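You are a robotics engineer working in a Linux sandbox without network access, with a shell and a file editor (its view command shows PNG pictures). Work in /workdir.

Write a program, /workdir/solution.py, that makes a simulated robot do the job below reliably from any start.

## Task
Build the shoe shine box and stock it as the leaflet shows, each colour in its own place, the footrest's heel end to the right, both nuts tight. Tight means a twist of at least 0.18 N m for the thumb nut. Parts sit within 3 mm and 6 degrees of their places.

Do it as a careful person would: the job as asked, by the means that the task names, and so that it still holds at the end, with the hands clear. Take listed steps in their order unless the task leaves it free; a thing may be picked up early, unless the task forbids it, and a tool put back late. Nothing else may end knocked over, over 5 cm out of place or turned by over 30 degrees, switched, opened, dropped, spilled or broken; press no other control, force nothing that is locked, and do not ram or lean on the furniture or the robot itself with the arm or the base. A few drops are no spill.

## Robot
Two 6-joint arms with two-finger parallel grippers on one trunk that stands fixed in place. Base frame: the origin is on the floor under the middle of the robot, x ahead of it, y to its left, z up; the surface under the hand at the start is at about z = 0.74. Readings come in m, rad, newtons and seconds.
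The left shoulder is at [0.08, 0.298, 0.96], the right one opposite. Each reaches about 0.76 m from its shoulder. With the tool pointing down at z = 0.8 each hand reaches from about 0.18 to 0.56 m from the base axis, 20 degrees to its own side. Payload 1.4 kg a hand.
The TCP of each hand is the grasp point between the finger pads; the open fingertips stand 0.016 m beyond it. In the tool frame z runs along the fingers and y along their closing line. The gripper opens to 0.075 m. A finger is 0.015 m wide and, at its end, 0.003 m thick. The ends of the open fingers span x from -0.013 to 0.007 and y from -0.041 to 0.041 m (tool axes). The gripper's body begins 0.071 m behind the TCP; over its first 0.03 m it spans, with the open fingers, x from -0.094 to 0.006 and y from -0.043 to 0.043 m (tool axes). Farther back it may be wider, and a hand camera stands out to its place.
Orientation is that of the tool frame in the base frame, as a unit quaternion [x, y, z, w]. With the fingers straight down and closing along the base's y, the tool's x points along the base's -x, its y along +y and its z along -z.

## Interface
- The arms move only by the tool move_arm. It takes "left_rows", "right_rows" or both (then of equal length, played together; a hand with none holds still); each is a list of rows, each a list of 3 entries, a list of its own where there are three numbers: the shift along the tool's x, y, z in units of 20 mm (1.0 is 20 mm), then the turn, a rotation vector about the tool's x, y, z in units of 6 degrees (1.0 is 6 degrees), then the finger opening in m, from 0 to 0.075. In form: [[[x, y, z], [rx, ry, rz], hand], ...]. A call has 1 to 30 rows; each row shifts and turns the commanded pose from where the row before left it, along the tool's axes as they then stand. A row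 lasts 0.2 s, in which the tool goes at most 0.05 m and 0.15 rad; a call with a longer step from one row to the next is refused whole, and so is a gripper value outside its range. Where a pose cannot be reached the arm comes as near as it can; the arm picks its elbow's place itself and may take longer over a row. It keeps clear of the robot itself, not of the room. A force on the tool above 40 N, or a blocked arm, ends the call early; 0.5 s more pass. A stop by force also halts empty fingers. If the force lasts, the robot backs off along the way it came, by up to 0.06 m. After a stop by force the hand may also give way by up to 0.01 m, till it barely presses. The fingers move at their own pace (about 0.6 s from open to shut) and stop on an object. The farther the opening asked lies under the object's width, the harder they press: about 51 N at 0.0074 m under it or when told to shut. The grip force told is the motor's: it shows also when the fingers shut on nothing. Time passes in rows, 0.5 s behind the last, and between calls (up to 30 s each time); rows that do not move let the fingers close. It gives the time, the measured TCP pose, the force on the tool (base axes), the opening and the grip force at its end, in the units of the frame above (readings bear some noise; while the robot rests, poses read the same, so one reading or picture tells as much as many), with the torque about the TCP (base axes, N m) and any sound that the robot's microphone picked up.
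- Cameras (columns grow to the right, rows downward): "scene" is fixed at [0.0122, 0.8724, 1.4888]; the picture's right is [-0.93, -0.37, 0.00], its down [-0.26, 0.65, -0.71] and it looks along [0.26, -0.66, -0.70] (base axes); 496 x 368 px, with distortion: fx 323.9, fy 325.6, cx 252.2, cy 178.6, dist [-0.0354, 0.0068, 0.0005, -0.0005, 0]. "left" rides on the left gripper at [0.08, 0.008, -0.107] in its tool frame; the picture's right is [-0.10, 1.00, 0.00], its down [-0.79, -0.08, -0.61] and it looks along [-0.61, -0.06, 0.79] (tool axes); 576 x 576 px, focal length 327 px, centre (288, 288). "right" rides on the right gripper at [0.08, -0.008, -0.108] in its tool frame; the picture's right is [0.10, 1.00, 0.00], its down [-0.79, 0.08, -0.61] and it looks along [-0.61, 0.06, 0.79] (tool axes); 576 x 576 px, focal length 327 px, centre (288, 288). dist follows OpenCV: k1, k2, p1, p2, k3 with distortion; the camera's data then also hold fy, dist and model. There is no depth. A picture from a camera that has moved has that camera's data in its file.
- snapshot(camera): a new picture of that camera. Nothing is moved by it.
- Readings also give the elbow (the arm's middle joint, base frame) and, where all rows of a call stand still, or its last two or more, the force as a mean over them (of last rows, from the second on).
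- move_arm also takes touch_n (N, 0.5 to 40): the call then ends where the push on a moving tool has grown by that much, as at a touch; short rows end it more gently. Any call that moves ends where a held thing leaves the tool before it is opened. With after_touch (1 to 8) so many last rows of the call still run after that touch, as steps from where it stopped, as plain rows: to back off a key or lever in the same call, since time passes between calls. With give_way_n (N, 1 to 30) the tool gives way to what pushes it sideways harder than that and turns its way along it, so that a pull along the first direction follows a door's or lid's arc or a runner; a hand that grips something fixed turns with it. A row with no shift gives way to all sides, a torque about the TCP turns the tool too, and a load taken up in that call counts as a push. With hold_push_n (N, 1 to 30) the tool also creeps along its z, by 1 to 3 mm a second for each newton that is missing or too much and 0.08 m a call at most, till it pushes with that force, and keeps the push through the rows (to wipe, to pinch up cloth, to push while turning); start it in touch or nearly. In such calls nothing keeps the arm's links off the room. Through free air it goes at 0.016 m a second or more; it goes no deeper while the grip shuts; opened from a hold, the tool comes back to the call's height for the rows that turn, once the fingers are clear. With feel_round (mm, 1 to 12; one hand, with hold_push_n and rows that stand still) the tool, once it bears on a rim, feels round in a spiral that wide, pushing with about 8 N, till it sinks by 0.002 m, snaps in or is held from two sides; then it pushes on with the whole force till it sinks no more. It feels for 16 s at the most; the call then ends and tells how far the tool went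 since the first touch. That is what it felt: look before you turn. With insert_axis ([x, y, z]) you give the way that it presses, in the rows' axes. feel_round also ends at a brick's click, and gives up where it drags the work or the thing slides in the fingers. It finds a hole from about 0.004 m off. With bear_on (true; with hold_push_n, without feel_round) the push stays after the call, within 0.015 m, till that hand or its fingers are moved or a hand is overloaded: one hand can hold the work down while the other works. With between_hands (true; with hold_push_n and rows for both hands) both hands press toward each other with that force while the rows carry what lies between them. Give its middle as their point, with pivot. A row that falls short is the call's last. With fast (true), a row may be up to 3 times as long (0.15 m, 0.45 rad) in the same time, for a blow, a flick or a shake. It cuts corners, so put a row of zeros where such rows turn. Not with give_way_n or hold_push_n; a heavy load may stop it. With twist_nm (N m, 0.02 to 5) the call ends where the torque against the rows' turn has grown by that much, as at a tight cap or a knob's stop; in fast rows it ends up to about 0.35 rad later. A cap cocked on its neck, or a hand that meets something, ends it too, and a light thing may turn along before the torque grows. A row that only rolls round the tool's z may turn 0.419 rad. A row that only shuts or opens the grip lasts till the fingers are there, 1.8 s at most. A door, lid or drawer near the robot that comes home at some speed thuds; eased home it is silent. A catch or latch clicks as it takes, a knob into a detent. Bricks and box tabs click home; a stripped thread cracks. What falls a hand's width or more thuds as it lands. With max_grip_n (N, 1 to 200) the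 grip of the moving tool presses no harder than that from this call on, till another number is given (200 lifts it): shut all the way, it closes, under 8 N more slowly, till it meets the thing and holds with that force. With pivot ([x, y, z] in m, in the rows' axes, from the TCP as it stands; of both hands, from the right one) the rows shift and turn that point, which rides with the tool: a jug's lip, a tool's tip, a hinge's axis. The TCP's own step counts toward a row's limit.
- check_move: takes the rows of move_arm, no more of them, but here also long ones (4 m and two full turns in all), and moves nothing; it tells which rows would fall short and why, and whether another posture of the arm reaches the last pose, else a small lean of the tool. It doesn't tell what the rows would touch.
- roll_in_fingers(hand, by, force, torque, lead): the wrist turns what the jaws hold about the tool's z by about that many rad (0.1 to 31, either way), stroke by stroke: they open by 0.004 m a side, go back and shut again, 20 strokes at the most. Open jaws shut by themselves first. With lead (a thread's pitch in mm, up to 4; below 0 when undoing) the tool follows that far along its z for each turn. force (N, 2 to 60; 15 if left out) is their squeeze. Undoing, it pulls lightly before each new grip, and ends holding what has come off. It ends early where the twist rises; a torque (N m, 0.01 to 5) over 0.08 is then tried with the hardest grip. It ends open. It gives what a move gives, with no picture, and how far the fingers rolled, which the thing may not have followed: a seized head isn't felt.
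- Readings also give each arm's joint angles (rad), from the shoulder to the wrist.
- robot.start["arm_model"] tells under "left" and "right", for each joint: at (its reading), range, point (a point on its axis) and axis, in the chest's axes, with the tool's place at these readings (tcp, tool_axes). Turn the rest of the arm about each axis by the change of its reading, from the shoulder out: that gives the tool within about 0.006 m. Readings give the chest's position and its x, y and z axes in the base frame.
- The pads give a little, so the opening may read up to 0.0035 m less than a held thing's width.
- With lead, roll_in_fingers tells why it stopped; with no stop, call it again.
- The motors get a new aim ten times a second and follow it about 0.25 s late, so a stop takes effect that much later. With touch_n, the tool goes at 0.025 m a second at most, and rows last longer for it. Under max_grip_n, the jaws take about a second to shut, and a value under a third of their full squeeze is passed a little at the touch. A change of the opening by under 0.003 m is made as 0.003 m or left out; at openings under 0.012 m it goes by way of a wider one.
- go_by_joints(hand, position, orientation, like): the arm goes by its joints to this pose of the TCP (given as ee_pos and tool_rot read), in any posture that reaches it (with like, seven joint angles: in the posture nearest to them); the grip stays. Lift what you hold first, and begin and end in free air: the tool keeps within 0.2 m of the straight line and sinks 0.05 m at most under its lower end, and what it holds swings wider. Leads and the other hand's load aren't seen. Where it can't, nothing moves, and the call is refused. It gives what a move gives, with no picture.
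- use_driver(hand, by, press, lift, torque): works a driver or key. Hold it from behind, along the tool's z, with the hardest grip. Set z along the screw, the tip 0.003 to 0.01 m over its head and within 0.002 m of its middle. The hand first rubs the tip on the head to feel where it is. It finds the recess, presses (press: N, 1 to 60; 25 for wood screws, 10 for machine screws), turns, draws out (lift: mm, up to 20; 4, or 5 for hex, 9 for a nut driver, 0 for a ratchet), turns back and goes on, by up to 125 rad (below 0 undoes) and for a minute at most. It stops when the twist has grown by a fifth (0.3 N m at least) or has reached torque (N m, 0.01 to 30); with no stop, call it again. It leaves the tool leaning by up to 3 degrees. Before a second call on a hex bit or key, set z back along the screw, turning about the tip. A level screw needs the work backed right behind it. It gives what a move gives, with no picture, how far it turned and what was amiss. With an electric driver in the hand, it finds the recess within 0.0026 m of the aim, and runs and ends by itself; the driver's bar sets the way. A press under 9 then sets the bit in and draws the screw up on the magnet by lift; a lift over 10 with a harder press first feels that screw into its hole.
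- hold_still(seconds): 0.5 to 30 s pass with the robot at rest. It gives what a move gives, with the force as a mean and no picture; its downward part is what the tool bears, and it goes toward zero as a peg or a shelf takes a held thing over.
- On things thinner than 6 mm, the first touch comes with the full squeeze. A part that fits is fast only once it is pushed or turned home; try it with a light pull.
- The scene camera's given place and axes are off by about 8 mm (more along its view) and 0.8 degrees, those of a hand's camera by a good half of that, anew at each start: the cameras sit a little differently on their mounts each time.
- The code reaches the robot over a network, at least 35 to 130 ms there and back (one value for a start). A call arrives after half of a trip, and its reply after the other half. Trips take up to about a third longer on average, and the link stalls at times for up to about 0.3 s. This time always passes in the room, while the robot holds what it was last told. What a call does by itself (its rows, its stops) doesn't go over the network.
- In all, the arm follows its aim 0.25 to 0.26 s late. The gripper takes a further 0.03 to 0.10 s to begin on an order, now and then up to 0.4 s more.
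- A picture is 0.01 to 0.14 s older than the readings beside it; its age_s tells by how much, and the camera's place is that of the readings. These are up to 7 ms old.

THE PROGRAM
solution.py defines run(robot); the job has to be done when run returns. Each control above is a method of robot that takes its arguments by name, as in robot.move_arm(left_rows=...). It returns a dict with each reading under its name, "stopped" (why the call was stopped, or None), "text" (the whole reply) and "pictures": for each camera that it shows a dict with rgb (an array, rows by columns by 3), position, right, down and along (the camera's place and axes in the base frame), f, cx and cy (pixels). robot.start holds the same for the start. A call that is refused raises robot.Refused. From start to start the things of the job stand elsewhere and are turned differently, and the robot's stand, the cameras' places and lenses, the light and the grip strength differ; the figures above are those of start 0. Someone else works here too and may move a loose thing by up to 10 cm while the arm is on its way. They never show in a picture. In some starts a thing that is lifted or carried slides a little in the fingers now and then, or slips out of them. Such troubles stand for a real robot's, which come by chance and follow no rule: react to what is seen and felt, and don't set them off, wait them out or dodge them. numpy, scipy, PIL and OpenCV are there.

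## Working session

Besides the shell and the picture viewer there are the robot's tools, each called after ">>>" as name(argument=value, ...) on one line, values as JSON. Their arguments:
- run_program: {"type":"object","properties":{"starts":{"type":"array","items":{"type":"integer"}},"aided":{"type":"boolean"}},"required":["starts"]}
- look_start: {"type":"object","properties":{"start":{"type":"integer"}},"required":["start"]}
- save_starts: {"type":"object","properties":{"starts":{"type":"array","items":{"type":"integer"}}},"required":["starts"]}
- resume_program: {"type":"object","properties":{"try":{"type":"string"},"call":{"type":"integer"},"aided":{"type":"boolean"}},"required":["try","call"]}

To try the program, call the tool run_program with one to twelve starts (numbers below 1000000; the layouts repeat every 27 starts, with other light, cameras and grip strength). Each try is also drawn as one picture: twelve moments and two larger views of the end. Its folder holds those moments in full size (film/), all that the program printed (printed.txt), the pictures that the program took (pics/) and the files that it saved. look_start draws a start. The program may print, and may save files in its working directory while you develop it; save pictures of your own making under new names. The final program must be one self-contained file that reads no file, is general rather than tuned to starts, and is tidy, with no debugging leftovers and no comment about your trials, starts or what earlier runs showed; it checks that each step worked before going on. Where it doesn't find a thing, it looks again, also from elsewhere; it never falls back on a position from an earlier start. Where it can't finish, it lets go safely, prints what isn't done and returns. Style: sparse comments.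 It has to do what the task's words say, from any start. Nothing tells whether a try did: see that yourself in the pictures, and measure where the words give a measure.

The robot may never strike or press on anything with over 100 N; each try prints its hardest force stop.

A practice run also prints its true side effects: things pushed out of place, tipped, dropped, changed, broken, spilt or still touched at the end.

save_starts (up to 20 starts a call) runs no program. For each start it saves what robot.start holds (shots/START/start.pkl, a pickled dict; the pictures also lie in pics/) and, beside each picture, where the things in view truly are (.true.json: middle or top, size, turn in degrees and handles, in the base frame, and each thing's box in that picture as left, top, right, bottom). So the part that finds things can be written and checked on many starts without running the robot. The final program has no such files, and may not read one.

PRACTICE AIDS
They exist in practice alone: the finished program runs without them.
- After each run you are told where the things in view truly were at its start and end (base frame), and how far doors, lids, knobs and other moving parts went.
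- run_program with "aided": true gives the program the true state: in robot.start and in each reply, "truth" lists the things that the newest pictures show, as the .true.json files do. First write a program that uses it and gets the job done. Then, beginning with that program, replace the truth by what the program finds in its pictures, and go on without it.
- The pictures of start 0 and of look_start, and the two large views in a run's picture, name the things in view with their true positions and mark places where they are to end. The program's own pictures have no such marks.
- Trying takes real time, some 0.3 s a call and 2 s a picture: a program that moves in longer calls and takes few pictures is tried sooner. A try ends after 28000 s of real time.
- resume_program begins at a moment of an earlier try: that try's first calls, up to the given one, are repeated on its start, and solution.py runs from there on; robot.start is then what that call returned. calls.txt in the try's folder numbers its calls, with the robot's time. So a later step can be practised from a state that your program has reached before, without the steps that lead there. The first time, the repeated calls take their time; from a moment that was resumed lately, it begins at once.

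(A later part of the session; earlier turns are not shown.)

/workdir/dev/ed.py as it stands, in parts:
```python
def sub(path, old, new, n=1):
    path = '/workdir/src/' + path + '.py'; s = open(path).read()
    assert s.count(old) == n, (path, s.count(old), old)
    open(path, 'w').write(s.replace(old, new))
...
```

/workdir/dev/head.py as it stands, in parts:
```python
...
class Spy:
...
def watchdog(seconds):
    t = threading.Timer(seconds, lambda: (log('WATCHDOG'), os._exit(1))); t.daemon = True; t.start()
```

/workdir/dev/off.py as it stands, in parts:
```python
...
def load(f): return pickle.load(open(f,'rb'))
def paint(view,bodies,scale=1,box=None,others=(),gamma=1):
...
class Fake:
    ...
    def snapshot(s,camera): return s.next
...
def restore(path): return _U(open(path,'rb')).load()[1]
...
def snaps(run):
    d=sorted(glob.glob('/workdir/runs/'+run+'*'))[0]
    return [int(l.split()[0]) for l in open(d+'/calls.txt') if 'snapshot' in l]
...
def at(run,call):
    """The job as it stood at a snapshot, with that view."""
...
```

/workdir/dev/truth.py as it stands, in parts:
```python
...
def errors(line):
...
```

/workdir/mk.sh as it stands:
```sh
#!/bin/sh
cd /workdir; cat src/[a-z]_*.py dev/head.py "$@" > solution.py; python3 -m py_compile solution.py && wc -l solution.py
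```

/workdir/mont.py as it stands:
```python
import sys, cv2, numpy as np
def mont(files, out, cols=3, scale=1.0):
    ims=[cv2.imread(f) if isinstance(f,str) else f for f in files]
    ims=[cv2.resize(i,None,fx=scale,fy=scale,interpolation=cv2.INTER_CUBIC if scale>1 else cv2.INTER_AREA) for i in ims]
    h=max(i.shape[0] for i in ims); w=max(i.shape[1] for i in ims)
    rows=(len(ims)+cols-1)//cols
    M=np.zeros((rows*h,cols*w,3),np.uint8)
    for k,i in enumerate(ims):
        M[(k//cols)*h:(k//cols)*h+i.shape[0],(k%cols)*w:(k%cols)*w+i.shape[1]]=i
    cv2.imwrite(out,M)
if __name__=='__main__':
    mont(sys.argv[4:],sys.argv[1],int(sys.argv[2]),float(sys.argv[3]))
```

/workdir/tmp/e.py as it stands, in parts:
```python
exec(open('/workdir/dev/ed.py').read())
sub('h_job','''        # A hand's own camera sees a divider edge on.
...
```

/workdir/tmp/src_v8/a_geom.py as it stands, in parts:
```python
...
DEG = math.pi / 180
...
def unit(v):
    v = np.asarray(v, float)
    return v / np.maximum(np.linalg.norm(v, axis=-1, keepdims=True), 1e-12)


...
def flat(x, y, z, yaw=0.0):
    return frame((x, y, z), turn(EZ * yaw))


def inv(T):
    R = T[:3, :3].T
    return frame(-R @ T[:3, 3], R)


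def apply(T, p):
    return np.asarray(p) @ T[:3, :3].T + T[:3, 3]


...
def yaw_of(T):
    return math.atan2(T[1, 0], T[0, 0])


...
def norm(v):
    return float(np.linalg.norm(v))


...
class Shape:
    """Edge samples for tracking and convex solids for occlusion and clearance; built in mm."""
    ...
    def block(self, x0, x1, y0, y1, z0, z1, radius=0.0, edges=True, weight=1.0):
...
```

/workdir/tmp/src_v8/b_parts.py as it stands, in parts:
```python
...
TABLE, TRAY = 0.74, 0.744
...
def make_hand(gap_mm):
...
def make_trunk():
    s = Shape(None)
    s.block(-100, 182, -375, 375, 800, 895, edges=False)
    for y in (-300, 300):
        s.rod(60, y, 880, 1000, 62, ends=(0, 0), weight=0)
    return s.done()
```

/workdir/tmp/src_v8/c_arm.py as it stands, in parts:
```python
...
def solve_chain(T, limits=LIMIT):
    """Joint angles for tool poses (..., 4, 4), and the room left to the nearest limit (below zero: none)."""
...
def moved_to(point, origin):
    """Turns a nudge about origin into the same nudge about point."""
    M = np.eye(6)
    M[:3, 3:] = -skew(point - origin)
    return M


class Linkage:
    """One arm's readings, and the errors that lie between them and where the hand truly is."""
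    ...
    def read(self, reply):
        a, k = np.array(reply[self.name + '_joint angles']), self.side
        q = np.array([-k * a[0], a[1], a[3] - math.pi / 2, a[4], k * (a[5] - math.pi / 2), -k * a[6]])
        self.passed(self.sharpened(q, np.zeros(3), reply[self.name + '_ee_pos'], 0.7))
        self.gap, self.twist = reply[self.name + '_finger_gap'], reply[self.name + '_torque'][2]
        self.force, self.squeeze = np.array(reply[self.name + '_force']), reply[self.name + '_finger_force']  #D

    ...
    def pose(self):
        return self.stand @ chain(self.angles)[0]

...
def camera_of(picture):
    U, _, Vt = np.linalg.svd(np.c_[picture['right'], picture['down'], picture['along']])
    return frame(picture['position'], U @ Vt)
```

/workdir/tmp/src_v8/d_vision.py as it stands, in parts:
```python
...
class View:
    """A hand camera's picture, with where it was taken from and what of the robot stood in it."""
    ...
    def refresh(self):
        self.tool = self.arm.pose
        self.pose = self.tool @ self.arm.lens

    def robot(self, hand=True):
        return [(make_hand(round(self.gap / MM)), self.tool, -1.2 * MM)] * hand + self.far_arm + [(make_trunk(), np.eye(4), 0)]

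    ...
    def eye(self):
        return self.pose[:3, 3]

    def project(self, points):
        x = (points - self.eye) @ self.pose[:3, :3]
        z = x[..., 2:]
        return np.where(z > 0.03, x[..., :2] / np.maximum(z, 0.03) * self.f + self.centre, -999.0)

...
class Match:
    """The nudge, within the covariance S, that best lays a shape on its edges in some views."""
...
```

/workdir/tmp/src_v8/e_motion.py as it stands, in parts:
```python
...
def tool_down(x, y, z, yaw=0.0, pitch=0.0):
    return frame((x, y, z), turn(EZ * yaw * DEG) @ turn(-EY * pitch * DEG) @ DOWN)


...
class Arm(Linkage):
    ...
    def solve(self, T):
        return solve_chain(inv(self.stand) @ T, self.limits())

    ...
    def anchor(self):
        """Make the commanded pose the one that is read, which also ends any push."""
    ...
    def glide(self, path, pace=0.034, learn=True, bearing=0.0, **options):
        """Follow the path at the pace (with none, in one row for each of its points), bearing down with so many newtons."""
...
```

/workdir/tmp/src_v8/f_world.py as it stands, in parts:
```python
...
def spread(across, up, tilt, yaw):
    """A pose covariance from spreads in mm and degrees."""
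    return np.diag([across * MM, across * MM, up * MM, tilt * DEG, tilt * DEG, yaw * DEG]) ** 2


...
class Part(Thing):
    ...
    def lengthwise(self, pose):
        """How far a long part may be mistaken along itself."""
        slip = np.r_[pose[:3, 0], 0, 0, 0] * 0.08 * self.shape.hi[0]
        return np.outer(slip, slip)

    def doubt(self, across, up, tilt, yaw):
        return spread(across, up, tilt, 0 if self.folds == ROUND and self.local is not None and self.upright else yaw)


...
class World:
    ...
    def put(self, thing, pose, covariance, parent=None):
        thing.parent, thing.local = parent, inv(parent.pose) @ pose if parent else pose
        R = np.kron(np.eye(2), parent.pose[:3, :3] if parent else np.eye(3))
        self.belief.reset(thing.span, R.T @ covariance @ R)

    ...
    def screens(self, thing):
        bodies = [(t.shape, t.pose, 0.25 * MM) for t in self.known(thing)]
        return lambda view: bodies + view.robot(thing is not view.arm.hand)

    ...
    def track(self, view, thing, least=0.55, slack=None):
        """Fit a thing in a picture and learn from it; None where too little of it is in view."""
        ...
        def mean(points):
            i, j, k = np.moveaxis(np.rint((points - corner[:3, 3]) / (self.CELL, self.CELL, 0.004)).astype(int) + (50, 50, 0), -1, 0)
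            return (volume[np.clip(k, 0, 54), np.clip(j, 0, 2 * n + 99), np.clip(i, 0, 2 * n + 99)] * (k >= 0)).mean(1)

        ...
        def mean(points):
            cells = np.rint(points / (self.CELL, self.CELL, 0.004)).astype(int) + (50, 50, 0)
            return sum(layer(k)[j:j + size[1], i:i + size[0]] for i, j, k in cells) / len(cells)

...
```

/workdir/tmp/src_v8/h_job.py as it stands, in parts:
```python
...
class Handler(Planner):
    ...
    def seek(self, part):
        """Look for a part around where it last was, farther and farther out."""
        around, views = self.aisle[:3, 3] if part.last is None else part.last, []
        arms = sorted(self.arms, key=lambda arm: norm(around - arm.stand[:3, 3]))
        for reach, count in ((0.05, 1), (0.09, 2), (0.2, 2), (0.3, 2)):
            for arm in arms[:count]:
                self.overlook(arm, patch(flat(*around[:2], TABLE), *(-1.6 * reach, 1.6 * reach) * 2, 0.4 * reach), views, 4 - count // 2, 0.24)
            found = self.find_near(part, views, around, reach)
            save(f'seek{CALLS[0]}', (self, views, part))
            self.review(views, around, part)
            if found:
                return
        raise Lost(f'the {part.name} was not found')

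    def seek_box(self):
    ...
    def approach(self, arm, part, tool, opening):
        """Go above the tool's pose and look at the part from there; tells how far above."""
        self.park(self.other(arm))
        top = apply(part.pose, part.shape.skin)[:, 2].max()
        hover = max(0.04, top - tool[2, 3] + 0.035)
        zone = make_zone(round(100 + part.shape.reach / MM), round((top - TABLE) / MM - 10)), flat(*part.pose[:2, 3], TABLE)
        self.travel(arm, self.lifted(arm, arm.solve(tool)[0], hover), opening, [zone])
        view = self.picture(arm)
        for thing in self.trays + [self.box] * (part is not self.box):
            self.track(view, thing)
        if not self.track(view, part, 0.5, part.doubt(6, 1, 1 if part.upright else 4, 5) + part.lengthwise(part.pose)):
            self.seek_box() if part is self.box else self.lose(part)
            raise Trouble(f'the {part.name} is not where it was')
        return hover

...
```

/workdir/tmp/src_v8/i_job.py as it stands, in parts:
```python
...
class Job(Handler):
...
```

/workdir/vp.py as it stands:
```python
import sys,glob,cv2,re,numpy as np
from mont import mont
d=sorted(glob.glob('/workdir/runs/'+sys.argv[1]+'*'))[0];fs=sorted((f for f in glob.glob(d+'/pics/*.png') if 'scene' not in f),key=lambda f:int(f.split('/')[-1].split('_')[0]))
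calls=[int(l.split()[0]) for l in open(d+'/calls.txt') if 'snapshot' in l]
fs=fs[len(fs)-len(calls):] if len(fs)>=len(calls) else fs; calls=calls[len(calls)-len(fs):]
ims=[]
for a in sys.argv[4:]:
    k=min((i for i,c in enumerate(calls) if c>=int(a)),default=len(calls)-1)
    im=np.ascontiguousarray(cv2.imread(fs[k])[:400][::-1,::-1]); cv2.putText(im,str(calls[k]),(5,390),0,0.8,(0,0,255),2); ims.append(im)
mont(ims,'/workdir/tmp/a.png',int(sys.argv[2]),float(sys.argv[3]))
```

View /workdir/tmp/a.png

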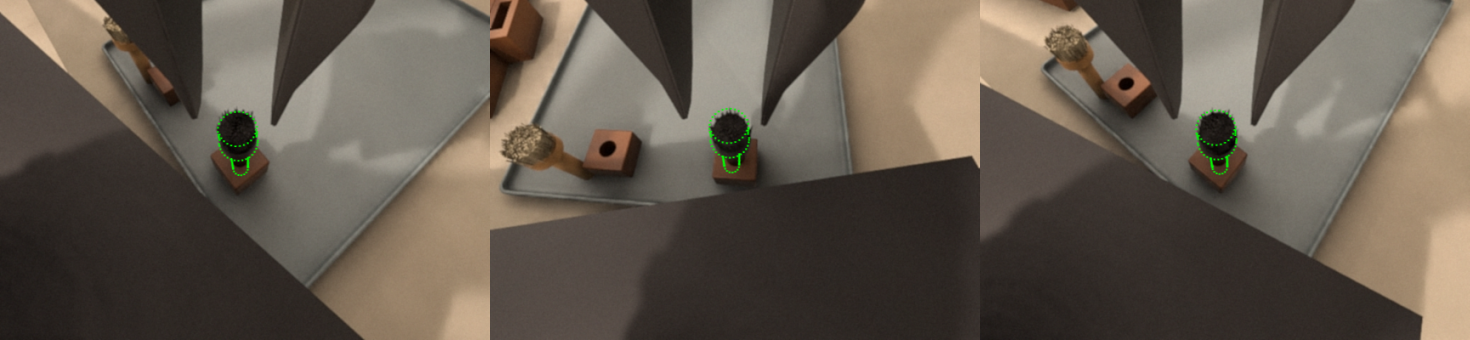

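```bash
cd /workdir && export OMP_NUM_THREADS=1 OPENBLAS_NUM_THREADS=1; grep -n -B1 -A8 "def make_trunk" src/b_parts.py; grep -n "make_trunk" src/*.py; grep -n -A8 "def robot\|def screens" src/*.py; grep -n -A12 "def hides" src/a_geom.py; cat > tmp/r4.py <<'E'
exec(open('/workdir/dev/off.py').read())
ims=[]
for c in (386,402,417):
    job,v=at('035_start118',c)[:2]; p=[p for p in job.parts if p.name=='black dauber'][0]
    im=v.rgb.copy(); print(v.eye)
    for x,z,col in ((.12,.9,(255,0,0)),(.12,.88,(0,255,0)),(.13,.9,(0,0,255)),(.11,.9,(255,255,0))):
        for u in v.project(np.array([(x,y,z) for y in np.arange(-.42,-.2,.002)])):
            if abs(u).max()<2000: cv2.circle(im,(int(u[0]),int(u[1])),1,col,-1)
    ims.append(np.ascontiguousarray(im[::-1,::-1,::-1]))
mont(ims,'/workdir/tmp/a.png',3,.7)
E
python3 tmp/r4.py
```

```text
234-@cache
235:def make_trunk():
236-    s = Shape(None)
237-    s.block(-100, 182, -375, 375, 800, 895, edges=False)
238-    for y in (-300, 300):
239-        s.rod(60, y, 880, 1000, 62, ends=(0, 0), weight=0)
240-    return s.done()
src/b_parts.py:235:def make_trunk():
src/d_vision.py:62:        return [(make_hand(round(self.gap / MM)), self.tool, -1.2 * MM)] * hand + self.far_arm + [(make_trunk(), np.eye(4), 0)]
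src/g_plan.py:92:        return [(t.shape, t.pose) for t in self.known(*but)] + [(make_trunk(), np.eye(4))] + fence
src/d_vision.py:61:    def robot(self, hand=True):
src/d_vision.py-62-        return [(make_hand(round(self.gap / MM)), self.tool, -1.2 * MM)] * hand + self.far_arm + [(make_trunk(), np.eye(4), 0)]
src/d_vision.py-63-
src/d_vision.py-64-    @property
src/d_vision.py-65-    def eye(self):
src/d_vision.py-66-        return self.pose[:3, 3]
src/d_vision.py-67-
src/d_vision.py-68-    def project(self, points):
src/d_vision.py-69-        x = (points - self.eye) @ self.pose[:3, :3]
--
src/f_world.py:150:    def screens(self, thing):
src/f_world.py-151-        bodies = [(t.shape, t.pose, 0.25 * MM) for t in self.known(thing)]
src/f_world.py-152-        return lambda view: bodies + view.robot(thing is not view.arm.hand)
src/f_world.py-153-
src/f_world.py-154-    def match(self, view, thing, slack=0):
src/f_world.py-155-        view.refresh()
src/f_world.py-156-        A, S = self.belief.relative(view, thing)
src/f_world.py-157-        return A, Match([view], thing.shape, thing.pose, S + slack, self.screens(thing))
src/f_world.py-158-
249:    def hides(self, eye, points, shrink=0.25 * MM):
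250-        """Which of the points lie behind this shape, all in its own frame."""
251-        ray, to = points - eye, self.middle - eye
252-        k = np.clip(ray @ to / (ray * ray).sum(1), 0, 1)
253-        hidden = np.linalg.norm(ray * k[:, None] - to, axis=1) < self.reach - shrink
254-        if hidden.any():
255-            hidden[hidden] = self.entry(eye, points[hidden], shrink).min(0) < 1
256-        return hidden
257-
258-    def distance(self, points):
259-        """A lower bound of each point's distance from the shape; below zero inside."""
260-        d = self.planes[:, :3] @ points.T + self.planes[:, 3:]
261-        return np.maximum.reduceat(d, self.starts).min(0)
[ 0.16 -0.39  0.97]
[ 0.15 -0.34  0.97]
[ 0.15 -0.37  0.97]
```

View /workdir/tmp/a.png

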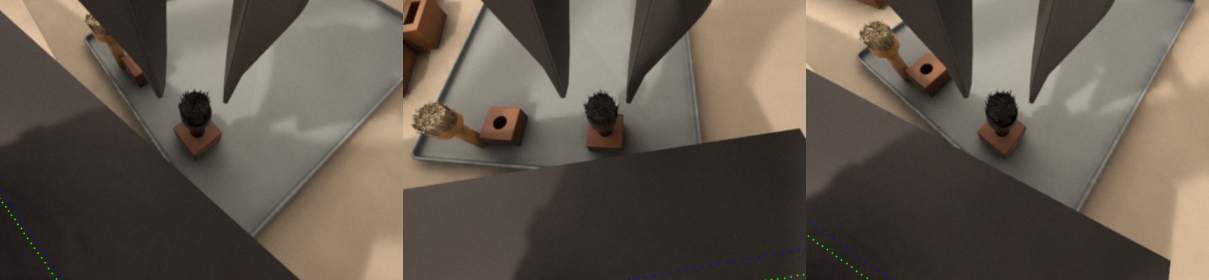

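```bash
cd /workdir && export OMP_NUM_THREADS=1 OPENBLAS_NUM_THREADS=1; grep -n -A4 "^def snaps" dev/off.py; cat > tmp/r4.py <<'E'
exec(open('/workdir/dev/off.py').read())
def scan(views,label):
    xs,zs=np.arange(.14,.2,.001),np.arange(.83,.93,.002); S=np.zeros((len(xs),len(zs))); N=S.copy()
    for v in views:
        g=cv2.GaussianBlur(v.rgb.astype(np.float32).mean(2),(0,0),2); gx,gy=cv2.Sobel(g,cv2.CV_32F,1,0),cv2.Sobel(g,cv2.CV_32F,0,1)
        ys=np.arange(-.36,.36,.006)
        for i,x in enumerate(xs):
            for j,z in enumerate(zs):
                P=np.c_[np.full(len(ys),x),ys,np.full(len(ys),z)]; u=v.project(P); ok=((P-v.eye)@v.pose[:3,2]>.02)&(u>2).all(1)&(u<573).all(1)
                if ok.sum()>8:
                    t=unit(u[ok][-1]-u[ok][0]); k=np.rint(u[ok]).astype(int)
                    S[i,j]+=abs(np.clip(gx[k[:,1],k[:,0]]*t[1]-gy[k[:,1],k[:,0]]*t[0],-60,60).mean())
    o=np.dstack(np.unravel_index(np.argsort(-S.ravel())[:5],S.shape))[0]
    print(label,[(round(xs[i]*1e3),round(zs[j]*1e3),round(S[i,j])) for i,j in o])
job,views,part=restore('/workdir/runs/035_start118/seek399.pk')
scan(views+[at('035_start118',c)[1] for c in (386,402)],'118')
E
timeout 500 python3 tmp/r4.py
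```

```text
43:def snaps(run):
44-    d=sorted(glob.glob('/workdir/runs/'+run+'*'))[0]
45-    return [int(l.split()[0]) for l in open(d+'/calls.txt') if 'snapshot' in l]
46-import traceback
47-def excuse():Traceback (most recent call last):
  File "/workdir/tmp/r4.py", line 16, in <module>
    scan(views+[at('035_start118',c)[1] for c in (386,402)],'118')
    ~~~~^^^^^^^^^^^^^^^^^^^^^^^^^^^^^^^^^^^^^^^^^^^^^^^^^^^^^^^^^^
  File "/workdir/tmp/r4.py", line 12, in scan
    S[i,j]+=abs(np.clip(gx[k[:,1],k[:,0]]*t[1]-gy[k[:,1],k[:,0]]*t[0],-60,60).mean())
                        ~~^^^^^^^^^^^^^^^
IndexError: index 401 is out of bounds for axis 0 with size 400
```

```bash
cd /workdir && export OMP_NUM_THREADS=1 OPENBLAS_NUM_THREADS=1; sed -i 's/(u<573).all(1)/(u<(573,397)).all(1)/' tmp/r4.py; cat >> tmp/r4.py <<'E'
for r in ('035_start121','035_start126','035_start108','035_start116'):
    vs=[v for v in (at(r,c)[1] for c in snaps(r)[16:220:2]) if v.eye[0]<.3][:12]
    scan(vs,(r,len(vs)))
E
timeout 550 python3 tmp/r4.py
```

```text
118 [(167, 858, 171), (167, 860, 168), (166, 860, 157), (167, 856, 153), (166, 862, 151)]
('035_start121', 12) [(165, 906, 48), (174, 894, 48), (189, 874, 48), (177, 890, 48), (195, 866, 48)]
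('035_start126', 12) [(158, 894, 61), (162, 882, 61), (157, 898, 61), (160, 888, 61), (159, 892, 61)]
('035_start108', 12) [(176, 830, 65), (177, 832, 65), (182, 840, 64), (181, 838, 64), (185, 844, 63)]
('035_start116', 12) [(191, 876, 62), (190, 876, 59), (189, 878, 57), (192, 874, 56), (198, 886, 54)]
```

```bash
cd /workdir && export OMP_NUM_THREADS=1 OPENBLAS_NUM_THREADS=1; sed -n 56,72p src/f_world.py; cat > tmp/e1.py <<'E'
exec(open('/workdir/dev/ed.py').read())
sub('b_parts','''def make_trunk():
    s = Shape(None)
    s.block(-100, 182, -375, 375, 800, 895, edges=False)''','''def make_trunk(margin_mm):
    s = Shape(None)
    s.block(-100, 170 + margin_mm, -375, 375, 800, 865 + 2.5 * margin_mm, edges=False)''')
sub('d_vision','make_trunk()','make_trunk(0)')
sub('g_plan','make_trunk()','make_trunk(12)')
sub('h_job','''            if found:
                return
''','''            if found:
                part.stayed = norm(apply(part.pose, part.shape.middle) - around) < 0.006
                return
''')
sub('h_job','''        if not self.track(view, part, 0.5, part.doubt(6, 1, 1 if part.upright else 4, 5) + part.lengthwise(part.pose)):
''','''        stayed, part.stayed = part.stayed, False
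        if not self.track(view, part, 0.5, part.doubt(6, 1, 1 if part.upright else 4, 5) + part.lengthwise(part.pose)) and not stayed:
''')
E
python3 tmp/e1.py; echo "Part.stayed=False" | sed 's/^/\n/' >> dev/off.py; grep -v -E "glide|find" runs/035_start116/log.txt | awk -F'[][]' '$2>=240 && $2<=305' | grep -v -E "tray|track .* box" | cut -c1-170
```

```text
Grips = namedtuple('Grips', 'grasps widths costs')
TIP = 15.4 * MM


class Part(Thing):
    def __init__(self, kind, colour=None):
        make, self.folds, self.squeeze, holds = KINDS[kind]
        super().__init__(f'{colour} {kind}' if colour else kind, make(), COLOURS.get((kind, colour)))
        self.kind, self.weight, self.seat, self.last, self.tight = kind, WEIGHTS.get(kind, 0.1), None, None, False
        self.holds, self.misses, self.unsure = [], [], False
        self.twins = np.array([flat(0, 0, 0, 2 * math.pi * k / self.folds) for k in range(self.folds)])
        rows = [(flat(0, 0, z * MM, yaw * DEG) @ tool_down(x * MM, y * MM, 0, 0, tilt) @ frame(-PAD * EZ), width * MM,
                 cost + 0.5 * (tilt / 40) ** 2 + 0.003 * abs(tilt))
                for x, y, z, yaw, width, cost in holds for tilt in TILTS]
        self.usual = Grips(*map(np.array, zip(*rows)))
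        for x, z, k, width, depth in PINCHES.get(kind, ()):
            for side, angle in itertools.product((1, -1)[:1 + (self.folds != ROUND)], range(0, 360, 15)):
[242] track right blue carton q 0.96 n 143 s 2 [-0.6  1.  -1.4 -0.3 -6.5  5.7]
[243] at grasp blue carton [ 0.6  0.1  0.4 -2.9 -2.3  0.5]
[244] gripped 47.4 11.4 [ 0.6 -0.4  0.5 -4.1 -1.8 -0.1]
[246] track right blue carton q 0.80 n 115 s 9 [ -1.6  -1.6   0.8 -28.2  32.4  -9.3]
[246] in hand [  0.1   0.4  -0.7  34.7   2.2 -26.6]
[248] REFIT blue carton q 0.71 -> 0.89 [ -0.4  -1.2  -0.2 -21.4  10.3  -5.7]
[248] track right blue carton q 0.89 n 116 s 0 [ 0.   0.  -0.   0.3  0.1 -1.4]
[250] track left blue carton q 0.88 n 109 s 11 [-0.3 -2.4  0.9 -0.  -1.5 -6.9]
[256] track right blue carton q 0.92 n 143 s 2 [ 0.2  1.8 -0.6 -3.3  1.5 14.5]
[256] PLAN blue carton 2.1 left [ 0.  0. 50.] 48.0 0.0 (0, 0) False False
[260] track left blue carton q 0.94 n 132 s 8 [17.2 -2.9  0.1  0.3 -4.5 -0.1]
[261] at grasp blue carton [ 13.   -6.5  17.2 -24.3 -61.3  -7.7]
[261] gripped 60.5 1.5 [ 13.   -6.5  17.2 -24.3 -61.3  -7.7]
[264] TROUBLE fitting the blue carton the blue carton was missed
[275] saved seek275 1101s cpu 55s
[275] RECHECK footrest 0.68 0.71 n 1003 [-0.3  0.1  0.1 -2.3 -1.2  1.8]
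[275] PLAN blue carton 2.1 left [ 0.  0. 50.] 48.0 0.0 (0, 0) False False
[278] track left blue carton q 0.92 n 132 s 4 [11.5 -1.3 -0.7 21.4 -0.8  0.8]
[279] at grasp blue carton [ 11.4  -4.6  15.8 -15.4 -54.   -4. ]
[279] gripped 60.5 2.3 [ 11.4  -4.6  15.8 -15.4 -54.   -4. ]
[282] TROUBLE fitting the blue carton the blue carton was missed
[293] saved seek293 1157s cpu 61s
[293] RECHECK footrest 0.59 0.64 n 1161 [-3.6  0.2  0.  -2.  -1.   2.9]
[293] RECHECK upright 0.46 0.66 n 506 [-3.  -0.6  0.8  1.   0.1 14.9]
```

```bash
cd /workdir && export OMP_NUM_THREADS=1 OPENBLAS_NUM_THREADS=1; python3 - <<'E'
exec(open('/workdir/dev/ed.py').read())
sub('f_world',"self.holds, self.misses, self.unsure = [], [], False","self.holds, self.misses, self.unsure, self.stayed = [], [], False, False")
E
grep -n -A24 "^class Match" src/d_vision.py; cat > tmp/r5.py <<'E'
exec(open('/workdir/dev/off.py').read())
run=sys.argv[1]; ref=int(sys.argv[2]); j0=at(run,ref)[0]; e0=j0.left.errors.copy(); e0[Linkage.JITTER]=0
print(np.round(e0*1e3).reshape(6,6), yaw_of(j0.aisle)/DEG)
for c in snaps(run):
    if not int(sys.argv[3])<=c<=int(sys.argv[4]): continue
    job,v=at(run,c)[:2]
    if v.arm.name!='left': continue
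    v.arm.errors=e0.copy(); v.refresh(); out=[]
    for t in (job.box,job.trays[0]):
        M=moved_to(t.pose[:3,3],v.eye); S=M@np.diag([.012]*3+[.03]*3)**2@M.T
        m=Match([v],t.shape,t.pose,S,job.screens(t))
        if m.count>150 and m.quality>.55: out.append(f'{t.name[:3]} q{m.quality:.2f} n{m.count:.0f} {np.round(np.linalg.solve(M,m.nudge)*1e3).astype(int)}')
    print(c,np.round(v.arm.q/DEG).astype(int),np.round(v.arm.pose[:3,3]*1e3).astype(int),*out)
E
timeout 500 python3 tmp/r5.py 035_start116 200 225 320
```

```text
224:class Match:
225-    """The nudge, within the covariance S, that best lays a shape on its edges in some views."""
226-
227-    def __init__(self, views, shape, pose, S, others):
228-        self.views, self.shape, self.start, self.S, self.others = views, shape, pose, S, others
229-        self.quality = self.count = self.surprise = 0.0
230-        self.nudge = np.zeros(6)
231-        best = None
232-        for guess in self._guesses():
233-            trial = self._settle(guess)
234-            if trial and (best is None or trial[0] > best[0]):
235-                best = trial
236-        if best:
237-            _, self.quality, self.count, self.surprise, self.nudge, self.H, self.g = best
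238-        self.pose, self.enough = nudged(pose, self.nudge), self.count >= min(25, 0.15 * shape.edges[:, 13].sum())
239-
240-    def _outlines(self, d):
241-        pose = nudged(self.start, d)
242-        found = (Outline(v, self.shape, pose, self.others(v)) for v in self.views)
243-        return [o for o in found if o.count > 3]
244-
245-    def _guesses(self):
246-        outlines = self._outlines(np.zeros(6))
247-        if not outlines:
248-            return []
[[ 36.  -6.   8. 111.  10.   5.]
 [  0.   0.   0.   0.   0.   0.]
 [ -1.  -0.  -0.  -1.  -1.  -2.]
 [  0.   1.   1.   7.   8.   0.]
 [  2.  -3.  -5.  -2. -12.   0.]
 [  0.  -0.  -2.   1.  -8.   2.]] -8.268362986409576
250 [-14  -3  25  28 -18  25] [396 195 957] box q0.91 n477 [-2  0  1  1  3 -1]
260 [-25  58 -42  66  -1  96] [540 144 840] box q0.90 n188 [15 -3  0 -1 -4  0]
269 [-20  30 -21  66 -10  48] [451 176 956] box q0.94 n563 [ 5  0 -1  1 -3 -4]
271 [-34  38 -33  62  19 -50] [474  69 959] par q0.84 n161 [ 7  0  2 -3  2 -2]
273 [-26 -17  36  31  17 -26] [338 212 960] box q0.94 n195 [-1  1  1  3  4  4] par q0.86 n276 [-2  2  0  0  0  1]
275 [  2  27 -14  65 -36  82] [468 262 959] box q0.90 n596 [ 1  0  0 -1  0  1]
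278 [-24  51 -29  60  -1  97] [525 154 838] box q0.93 n151 [11 -2  0  0 -3 -1]
287 [-25  35 -27  75  -1  69] [452 177 958] box q0.90 n513 [ 7  0  0  2 -6 -2]
289 [-34  38 -33  62  18 -50] [473  69 957] par q0.84 n162 [ 7 -1  2 -2  1 -3]
291 [-19  -6  28  24  -1   0] [395 193 960] box q0.94 n233 [-1  1  1  2  7  2]
293 [ 13  27 -14  65 -36  82] [467 345 959] box q0.92 n571 [1 0 0 2 1 0]
295 [-52  27 -14  65  35 -83] [371  27 958] box q0.94 n240 [1 1 0 2 5 1] par q0.79 n268 [ 0  1  1 -1  3 -2]
297 [-37 -16  36  31  17 -27] [316 156 961] box q0.96 n391 [-1  1  0  3  1  2] par q0.79 n216 [-2 -2  6 -4  6  6]
299 [ 11 -16  36  31 -18  26] [349 332 959] box q0.91 n286 [-1  1  2 -1  5  1] par q0.89 n277 [-1  1 -2 -2 -2 -2]
```

```bash
cd /workdir && export OMP_NUM_THREADS=1 OPENBLAS_NUM_THREADS=1; awk -F'[][]' '($2>=257 && $2<=266) || ($2>=277 && $2<=282) || ($2>=305 && $2<=314)' runs/035_start116/log.txt | grep -v find | cut -c1-230; sed -n '261,265p' runs/035_start116/calls.txt | cut -c1-200; python3 vp.py 035_start116 3 0.8 260 278 269 | tail -1
```

```text
[257] glide ["right", null, 0.41, [-627.1, -67.9, 139.5, 1354.2, 10.8, -195.0], [-1245.3, -1067.7, 579.1, 1187.8, -332.0, -5.0], [-0.4, 1.5, 3.0, -1.2, 1.2, 2.4], [0.1, 1.1, -0.2, -0.1, 0.4, -1.1], [6.2, 16.0, 7.6, 8.4, 6.6, 7.8],
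[259] glide ["left", null, 0.348, [-432.4, 1012.6, -725.5, 1157.0, -11.7, 1682.0], [-1016.6, 1100.0, -851.6, -114.3, 23.4, 1412.1], [-2.5, 1.6, 1.8, 0.1, -1.1, -1.5], [0.5, 1.6, -1.1, 0.8, -0.4, -0.3], [5.7, 13.6, 7.2, 7.2, 7.8, 6
[260] track left parts tray q 0.94 n 32 s 4 [-0.2 -0.9 -0.2 -1.5 -0.1  0.6]
[260] track left box q 0.19 n 184 s 8 [-0.2 -0.4  0.5  0.2  0.5  1.8]
[260] track left blue carton q 0.94 n 132 s 8 [17.2 -2.9  0.1  0.3 -4.5 -0.1]
[261] glide ["left", null, 0.236, [-429.5, 1129.2, -814.8, 1057.9, -11.0, 1691.0], [4.4, 142.1, 51.8, -93.1, 0.0, 3.6], [2.1, 25.4, 16.1, 27.1, -0.7, -5.4], [0.2, 1.8, -0.9, 0.8, -0.5, -0.4], [5.8, 13.7, 7.1, 7.2, 7.7, 6.3], [0.2,
[261] at grasp blue carton [ 13.   -6.5  17.2 -24.3 -61.3  -7.7]
[261] gripped 60.5 1.5 [ 13.   -6.5  17.2 -24.3 -61.3  -7.7]
[264] glide ["left", null, -0.334, [-430.0, 1146.1, -1040.3, 1273.8, -11.0, 1695.0], [0.0, 14.8, -209.3, 201.9, 0.0, 0.0], [0.4, -10.6, 14.6, -10.6, -0.0, -1.8], [0.2, 2.8, 0.1, 1.8, -0.5, -0.4], [5.8, 14.1, 7.6, 6.7, 7.7, 6.3], [
[264] TROUBLE fitting the blue carton the blue carton was missed
[277] glide ["left", null, 0.261, [-421.9, 897.2, -503.1, 1039.6, -18.8, 1696.1], [-452.0, 431.5, -267.4, -93.9, 613.3, 268.3], [-1.8, -1.0, -3.5, 4.0, 1.7, 0.3], [0.4, 1.2, 0.7, 1.0, -0.7, 0.1], [6.2, 13.5, 6.8, 5.8, 7.7, 6.3], [
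[278] track left parts tray q 0.92 n 33 s 2 [ 0.1 -0.7 -0.1 -0.9 -0.2 -0.8]
[278] track left box q 0.40 n 163 s 14 [ 0.8 -0.6  0.7 -0.3 -1.9  0.9]
[278] track left blue carton q 0.92 n 132 s 4 [11.5 -1.3 -0.7 21.4 -0.8  0.8]
[279] glide ["left", null, 0.355, [-429.8, 992.2, -540.9, 933.3, 8.8, 1693.1], [-6.0, 120.4, 50.5, -89.5, 21.3, -2.0], [1.8, 25.2, 12.9, 20.1, -6.2, -3.2], [0.2, 1.0, 0.3, 1.5, -0.5, 0.1], [6.3, 13.5, 7.0, 5.6, 7.8, 6.4], [0.2, -1
[279] at grasp blue carton [ 11.4  -4.6  15.8 -15.4 -54.   -4. ]
[279] gripped 60.5 2.3 [ 11.4  -4.6  15.8 -15.4 -54.   -4. ]
[282] glide ["left", null, -0.241, [-429.1, 955.3, -654.6, 1098.0, 9.1, 1695.0], [0.0, -38.0, -127.1, 165.1, 0.0, 0.0], [0.2, -3.8, -15.4, 2.4, 0.1, 0.2], [0.2, 2.0, 1.3, 2.4, -1.2, 0.1], [6.3, 13.9, 7.5, 5.1, 7.5, 6.4], [0.2, 3.5
[282] TROUBLE fitting the blue carton the blue carton was missed
[305] track right box q 0.88 n 420 s 17 [ 1.8  1.5  1.9  4.4 -3.7 -0.5]
[305] track right parts tray q 0.77 n 216 s 1 [ 0.2 -0.1  0.1 -0.1  0.  -0.6]
[306] glide ["right", null, 0.023, [828.3, 522.0, -333.7, 1365.1, -12.5, -1587.0], [197.8, 585.0, -789.2, 770.4, -301.9, -1197.4], [0.0, -7.5, -1.3, -3.2, -1.6, 2.6], [0.4, 1.2, 1.2, 0.2, 0.4, -0.9], [6.5, 14.9, 7.3, 8.1, 6.8, 8.0
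[307] track right box q 0.87 n 520 s 3 [-0.2 -0.6  0.3 -0.8  0.1 -0. ]
[307] track right parts tray q 0.85 n 42 s 5 [ 0.6 -0.2  0.1  0.1 -0.2 -1.3]
[307] grounded [-4.9  1.8] ['0.38', '0.50']
[307] saved seek307 1209s cpu 68s
[307] RECHECK footrest 0.80 0.80 n 1541 [-0.1 -0.   0.  -0.7  0.2 -0.1]
[307] RECHECK upright 0.54 0.68 n 671 [-2.8 -0.6  0.6 -2.4  8.4  3.6]
[307] PLAN blue carton 1.3 right [27.9  0.  50.9] 48.0 45.0 (0, 0) False False
[309] glide ["right", null, 0.33, [591.1, 1133.9, -821.4, 527.5, 539.7, -49.0], [-236.7, 621.9, -486.9, -836.6, 549.8, 1535.3], [-0.4, 4.3, 1.4, -4.1, -0.7, -0.2], [0.4, 0.3, 1.0, -0.2, 0.3, -0.6], [6.5, 14.5, 7.4, 7.9, 6.9, 7.9],
[310] track right parts tray q 0.82 n 187 s 7 [-1.  -0.6 -1.7 -1.5  3.   0.5]
[310] track right blue carton q 0.87 n 122 s 5 [ -0.8   2.1   0.  -17.4  23.5 -20.4]
[311] glide ["right", null, 0.275, [599.3, 1228.1, -782.9, 420.2, 523.8, -30.0], [7.2, 96.0, 47.6, -112.6, -17.5, 22.3], [0.4, 1.6, -0.2, -5.0, -1.4, 3.7], [0.4, 0.8, 1.2, -0.7, 0.2, -0.6], [6.5, 14.7, 7.3, 8.2, 6.9, 7.9], [0.4, -
[311] at grasp blue carton [-0.5 -0.6  0.4 -1.7  1.   3. ]
[312] gripped 47.7 9.6 [-0.2 -0.1  0.5  2.  -1.4  4.2]
[313] glide ["right", "carton", 0.311, [596.7, 1188.8, -858.5, 532.5, 526.9, -31.0], [-0.5, -46.0, -69.0, 115.3, 0.4, -0.5], [0.2, -6.2, 8.2, -2.5, -0.8, -0.7], [0.4, 1.0, 1.2, -1.3, -0.0, -0.2], [6.5, 14.8, 7.3, 8.5, 6.9, 8.1], [
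[314] track right blue carton q 0.84 n 114 s 13 [-0.6  3.1  2.1 39.5 11.  28.9]
[314] in hand [ -0.9   0.    0.1 -46.5 -16.7  -5.6]
261 545.6 s move_arm
262 546.4 s go_by_joints
263 547.2 s move_arm
264 549.2 s move_arm
265 550.0 s go_by_joints
```

View /workdir/tmp/a.png

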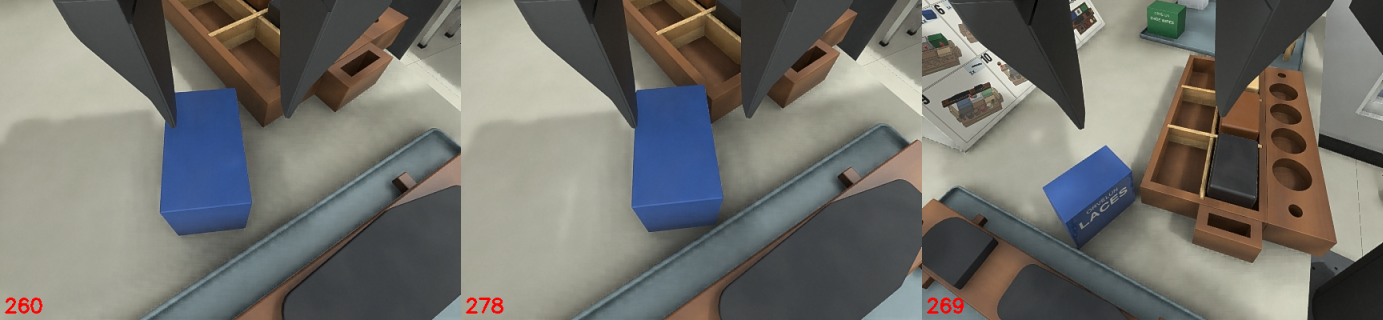

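```bash
cd /workdir && cat > tmp/shift.py <<'E'
def run(robot):
    watchdog(900)
    job = Job(Spy(robot)); arm = job.left; out = []
    for a in job.arms: a.anchor()
    job.right.glide([job.right.solve(tool_down(0.42, -0.2, 0.98, 50, 30))[0]])
    for k, q in enumerate([(-25, -3, 15, 60, 0, 20), (-25, 27, -20, 72, 0, 96), (-25, 38, -33, 70, 0, 96), (-25, 51, -29, 60, -1, 96), (-25, 58, -42, 66, -1, 96), None, (-25, 62, -40, 60, -1, 96), (-25, 51, -29, 60, -1, 0), (-25, -3, 15, 60, 0, 20)]):
        if q: arm.glide([np.array(q) * DEG])
        r = job.robot.hold_still(seconds=0.5 if q else 10)
        pics = {}
        for c in ('left', 'right', 'scene'):
            s = job.robot.snapshot(camera=c); pics[c] = s['pictures'][c]
        box = [t for t in job.robot.truth if 'box' in str(t)][:1]
        print(k, q, r['left_ee_pos'], r['chest position'], r['left_force'], str(box)[:110])
        out.append((arm.q, pics))
    pickle.dump(out, open('shift.pk', 'wb'))
E
./mk.sh tmp/shift.py
```

```text
2869 solution.py
```

>>> run_program(starts=[116], aided=true)

```text
start 116: the program ran to its end; ended at 51 s after 47 calls; force stops 0; side effects: none; picture: runs/036_start116/film.png
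truly, at the start (base frame, m): shine box middle [0.481, 0.002, 0.76], turned -8.0 degrees; long divider middle [0.584, 0.408, 0.761], turned 172.0 degrees; short divider middle [0.504, 0.374, 0.761], turned -98.0 degrees; upright middle [0.601, 0.31, 0.814], turned -98.0 degrees; short divider middle [0.652, 0.353, 0.761], turned -98.0 degrees; upright middle [0.685, 0.298, 0.814], turned -98.0 degrees; footrest middle [0.56, 0.235, 0.767], turned -8.0 degrees; cream jar middle [0.349, -0.383, 0.767], turned -142.0 degrees; cream jar middle [0.379, -0.247, 0.767], turned -117.0 degrees; cream jar middle [0.335, -0.452, 0.767], turned -92.0 degrees; cream jar middle [0.35, -0.312, 0.767], turned 128.0 degrees; dauber middle [0.281, -0.384, 0.785], turned 78.0 degrees; dauber middle [0.304, -0.245, 0.783], turned -147.0 degrees; shine brush middle [0.444, -0.368, 0.768], turned -12.0 degrees; shine brush middle [0.425, -0.454, 0.768], turned -12.0 degrees; shine brush middle [0.463, -0.282, 0.768], turned -12.0 degrees
truly, at the end (base frame, m): shine box middle [0.481, 0.002, 0.76], turned -8.0 degrees; long divider middle [0.584, 0.408, 0.761], turned 172.0 degrees; short divider middle [0.504, 0.374, 0.761], turned -98.0 degrees; upright middle [0.601, 0.31, 0.814], turned -98.0 degrees; short divider middle [0.652, 0.353, 0.761], turned -98.0 degrees; upright middle [0.685, 0.298, 0.814], turned -98.0 degrees; footrest middle [0.56, 0.235, 0.767], turned -8.0 degrees; cream jar middle [0.349, -0.383, 0.767], turned -142.0 degrees; cream jar middle [0.379, -0.247, 0.767], turned -117.0 degrees; cream jar middle [0.335, -0.452, 0.767], turned -92.0 degrees; cream jar middle [0.35, -0.312, 0.767], turned 128.0 degrees; dauber middle [0.281, -0.384, 0.785], turned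 78.0 degrees; dauber middle [0.304, -0.245, 0.783], turned -147.0 degrees; shine brush middle [0.444, -0.368, 0.768], turned -12.0 degrees; shine brush middle [0.463, -0.282, 0.768], turned -12.0 degrees; lace box middle [0.714, -0.377, 0.772], turned -53.0 degrees
0 (-25, -3, 15, 60, 0, 20) [0.3321, 0.1885, 0.9917] [0.0, 0.0001, 0.96] [0.4, -0.4, 0.2] [{'name': 'shine box', 'centre': [0.481, 0.002, 0.76], 'size': [0.332, 0.194, 0.04], 'yaw': -8.0, 'tilt': 0, '
1 (-25, 27, -20, 72, 0, 96) [0.4771, 0.1534, 0.9904] [0.0, 0.0001, 0.96] [-2.7, 1.1, -1.4] [{'name': 'shine box', 'centre': [0.481, 0.002, 0.76], 'size': [0.332, 0.194, 0.04], 'yaw': -8.0, 'tilt': 0, '
2 (-25, 38, -33, 70, 0, 96) [0.532, 0.1282, 0.9787] [0.0, 0.0001, 0.96] [-1.3, 0.8, -1.3] [{'name': 'shine box', 'centre': [0.481, 0.002, 0.76], 'size': [0.332, 0.194, 0.04], 'yaw': -8.0, 'tilt': 0, '
3 (-25, 51, -29, 60, -1, 96) [0.5416, 0.1196, 0.8542] [0.0, 0.0001, 0.96] [-2.4, 0.8, -0.2] [{'name': 'shine box', 'centre': [0.481, 0.002, 0.76], 'size': [0.332, 0.194, 0.04], 'yaw': -8.0, 'tilt': 0, '
4 (-25, 58, -42, 66, -1, 96) [0.5628, 0.11, 0.8562] [0.0, 0.0001, 0.96] [2.7, -0.1, 0.4] [{'name': 'shine box', 'centre': [0.481, 0.002, 0.76], 'size': [0.332, 0.194, 0.04], 'yaw': -8.0, 'tilt': 0, '
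5 None [0.5628, 0.11, 0.8562] [0.0, 0.0001, 0.96] [1.7, -1.1, 0.3] [{'name': 'shine box', 'centre': [0.481, 0.002, 0.76], 'size': [0.332, 0.194, 0.04], 'yaw': -8.0, 'tilt': 0, '
6 (-25, 62, -40, 60, -1, 96) [0.5679, 0.1075, 0.8155] [0.0, 0.0001, 0.96] [-4.1, 1.4, -1.1] [{'name': 'shine box', 'centre': [0.481, 0.002, 0.76], 'size': [0.332, 0.194, 0.04], 'yaw': -8.0, 'tilt': 0, '
7 (-25, 51, -29, 60, -1, 0) [0.4797, 0.0991, 0.8459] [0.0, 0.0001, 0.96] [-0.4, -0.2, -0.5] [{'name': 'shine box', 'centre': [0.481, 0.002, 0.76], 'size': [0.332, 0.194, 0.04], 'yaw': -8.0, 'tilt': 0, '
8 (-25, -3, 15, 60, 0, 20) [0.3313, 0.1876, 0.9918] [0.0, 0.0001, 0.96] [0.3, -0.9, -1.1] [{'name': 'shine box', 'centre': [0.481, 0.002, 0.76], 'size': [0.332, 0.194, 0.04], 'yaw': -8.0, 'tilt': 0, '
```

```bash
cd /workdir && export OMP_NUM_THREADS=1 OPENBLAS_NUM_THREADS=1; cat > tmp/r6.py <<'E'
exec(open('/workdir/dev/off.py').read())
out=pickle.load(open('/workdir/runs/036_start116/shift.pk','rb'))
g=lambda k,c:cv2.cvtColor(np.array(out[k][1][c]['rgb']),cv2.COLOR_RGB2GRAY)
for c in ('right','scene'):
    p=cv2.goodFeaturesToTrack(g(0,c),300,.02,6)
    for k in range(1,9):
        q,ok,_=cv2.calcOpticalFlowPyrLK(g(0,c),g(k,c),p,None); print(c,k,np.round(np.median((q-p)[ok[:,0]>0,0],0),2),end=' | ')
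    print()
job=restore('/workdir/runs/035_start116/box.pk'); job.put(job.box,flat(.481,.002,TABLE,-8*DEG),spread(1,0,0,1))
for k,(q,pics) in enumerate(out):
    job.left.q=q; v=View(job.left,pics['left'],[]); t=job.box
    M=moved_to(t.pose[:3,3],v.eye); S=M@np.diag([.012]*3+[.03]*3)**2@M.T
    m=Match([v],t.shape,t.pose,S,job.screens(t)); print(k,f'q{m.quality:.2f} n{m.count:.0f} {np.round(np.linalg.solve(M,m.nudge)*1e3).astype(int)}')
mont([np.ascontiguousarray(np.array(out[k][1]['scene']['rgb'])[:,:,::-1]) for k in (0,3,4)],'/workdir/tmp/a.png',3,1)
E
python3 tmp/r6.py
```

```text
right 1 [ 0.02 -0.01] | right 2 [ 0.   -0.01] | right 3 [ 0.01 -0.02] | right 4 [ 0.01 -0.04] | right 5 [ 0.02 -0.04] | right 6 [ 0.02 -0.04] | right 7 [ 0.02 -0.05] | right 8 [ 0.04 -0.06] | 
scene 1 [ 0.01 -0.01] | scene 2 [ 0.   -0.01] | scene 3 [-0.  0.] | scene 4 [-0.  0.] | scene 5 [-0.  0.] | scene 6 [-0.  0.] | scene 7 [-0.  0.] | scene 8 [ 0. -0.] | 
0 q0.78 n470 [-21   7  -1   1   1  26]
1 q0.84 n564 [-19  12  -1   3  -2  24]
2 q0.76 n557 [-11  12   0   1  -6  25]
3 q0.57 n368 [-8 13 -1 -4 -5 23]
4 q0.54 n379 [ -3  12   1  -5 -10  22]
5 q0.54 n379 [-3 13  1 -6 -9 21]
6 q0.58 n250 [-3 13  0 -6 -5 22]
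7 q0.78 n379 [-7  8  0  0 -6 26]
8 q0.81 n484 [-21   8  -2   0  -1  30]
```

View /workdir/tmp/a.png

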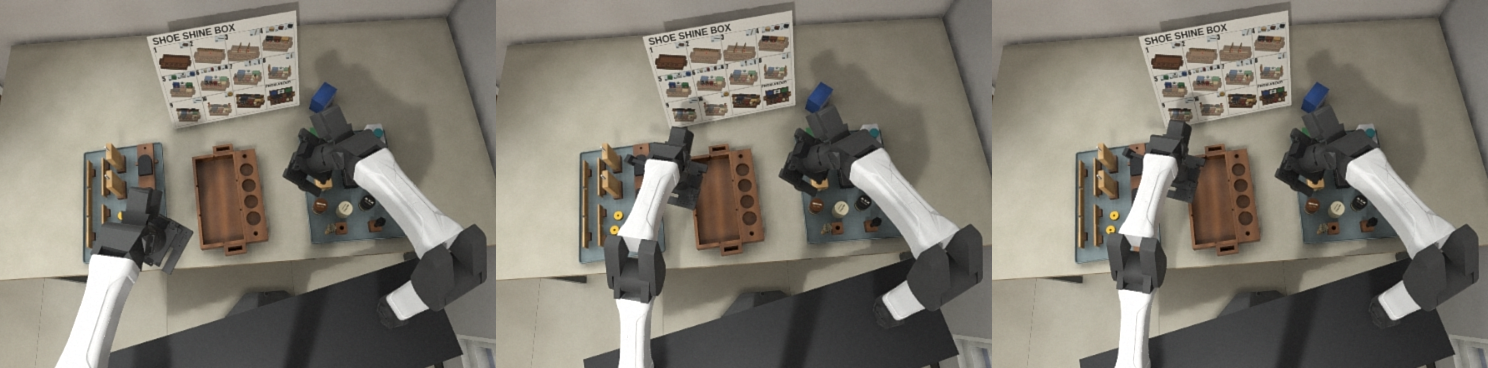

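```bash
cd /workdir && export OMP_NUM_THREADS=1 OPENBLAS_NUM_THREADS=1; cat > tmp/r7.py <<'E'
exec(open('/workdir/dev/off.py').read())
T={108:(357,192,-95),112:(398,36,-89),113:(369,-1,-91),116:(397,-19,-92),119:(362,159,-91),121:(389,-14,-92),122:(416,-18,-89),123:(380,1,-91),126:(383,5,-90),128:(441,49,-92)}
for s,t in T.items():
    r=f'035_start{s}'; job=at(r,snaps(r)[-1])[0]
    print(s,np.round(job.box.pose[:2,3]*1e3-t[:2]).astype(int),round(yaw_of(job.box.pose)/DEG-t[2],1),'room',round(yaw_of(job.aisle)/DEG),*[(np.round(a.errors[k]*1e3).astype(int)) for a in job.arms for k in (Linkage.OFFSET,Linkage.FOOT)])
E
python3 tmp/r7.py
```

```text
108 [-8  3] -0.1 room 14 [  6   1   2  52   5 -33] [  3   2  -4   0 -15   0] [  4  -2   6   5  16 -20] [ -3   0  -2  -1 -15   0]
112 [ 1 10] 1.6 room 1 [13  7  3 30 40 65] [  2  -2  -2  -1 -20   0] [ 28  -1   3 -60  -1 -10] [ -2   1   2   2 -16   0]
113 [ 7 -4] -0.4 room 8 [ -8   3 -11 -53 -17 -31] [-5  2  1  7 -7  0] [ -7  -3   9  -1 -16  59] [  4  -1  -1   1 -14   0]
116 [-16  11] 2.0 room -8 [ 36  -6   4 113  10   4] [  2  -4  -5  -2 -11   0] [ 29   1   5  10  15 -52] [ -4   0  -2  -1 -16   0]
119 [ 0 -4] -1.0 room 14 [-12  -1  -3   2   5 -66] [  0   1  -2   0 -10   0] [ -6   0  -3  23  -8 -14] [  0  -1  -4   0 -17   0]
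121 [-6  9] 1.9 room 9 [13 -1  4 93 24 40] [  6   0  -6   6 -13   0] [ 30   8   5 -30 -12  25] [ -5  -1   0   2 -23   0]
122 [ 3 -2] 0.2 room 0 [  3   6   8 -23 -24   8] [  0   1   1   2 -20   0] [-4  6 -1 -3  0  2] [ -1  -1  -1   1 -18   0]
123 [-1  3] 0.4 room -3 [ 13   5   1  44   6 -36] [  5  -1  -2   3 -16   0] [ 16  -7  -3 -25 -15  -7] [-5  0 -2  0 -7  0]
126 [ 5 -7] -1.4 room -5 [ -18   -7    7 -114   -8  -10] [-12   0   3   5  -9   0] [-43   6  -2  66  29  34] [ 10   1  -5  -3 -18   0]
128 [5 3] 0.5 room 12 [  9   4   2   8  -5 -17] [  5   1  -1   1 -13   0] [ 11  -5  -4 -46   4 -25] [ -3  -3   0   2 -13   0]
```

```bash
cd /workdir && export OMP_NUM_THREADS=1 OPENBLAS_NUM_THREADS=1; cat > tmp/r6.py <<'E'
exec(open('/workdir/dev/off.py').read())
out=pickle.load(open('/workdir/runs/036_start116/shift.pk','rb'))
job=restore('/workdir/runs/035_start116/box.pk'); ims=[]
job.right.q=job.right.solve(tool_down(0.42, -0.2, 0.98, 50, 30))[0]
from scipy.optimize import least_squares
C=camera_of(out[0][1]['right']); job.right.q=solve_chain(inv(job.right.foot)@C@inv(job.right.mount))[0]
for k in (1,3,4,6):
    q,pics=out[k]; job.left.q=q
    for c in ('right','left'):
        v=View(getattr(job,c),pics[c],[])
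        ims.append(paint(v,[(make_hand(75),job.left.pose)],1))
mont(ims,'/workdir/tmp/a.png',4,.68)
E
python3 tmp/r6.py
```

```text
(no output)
```

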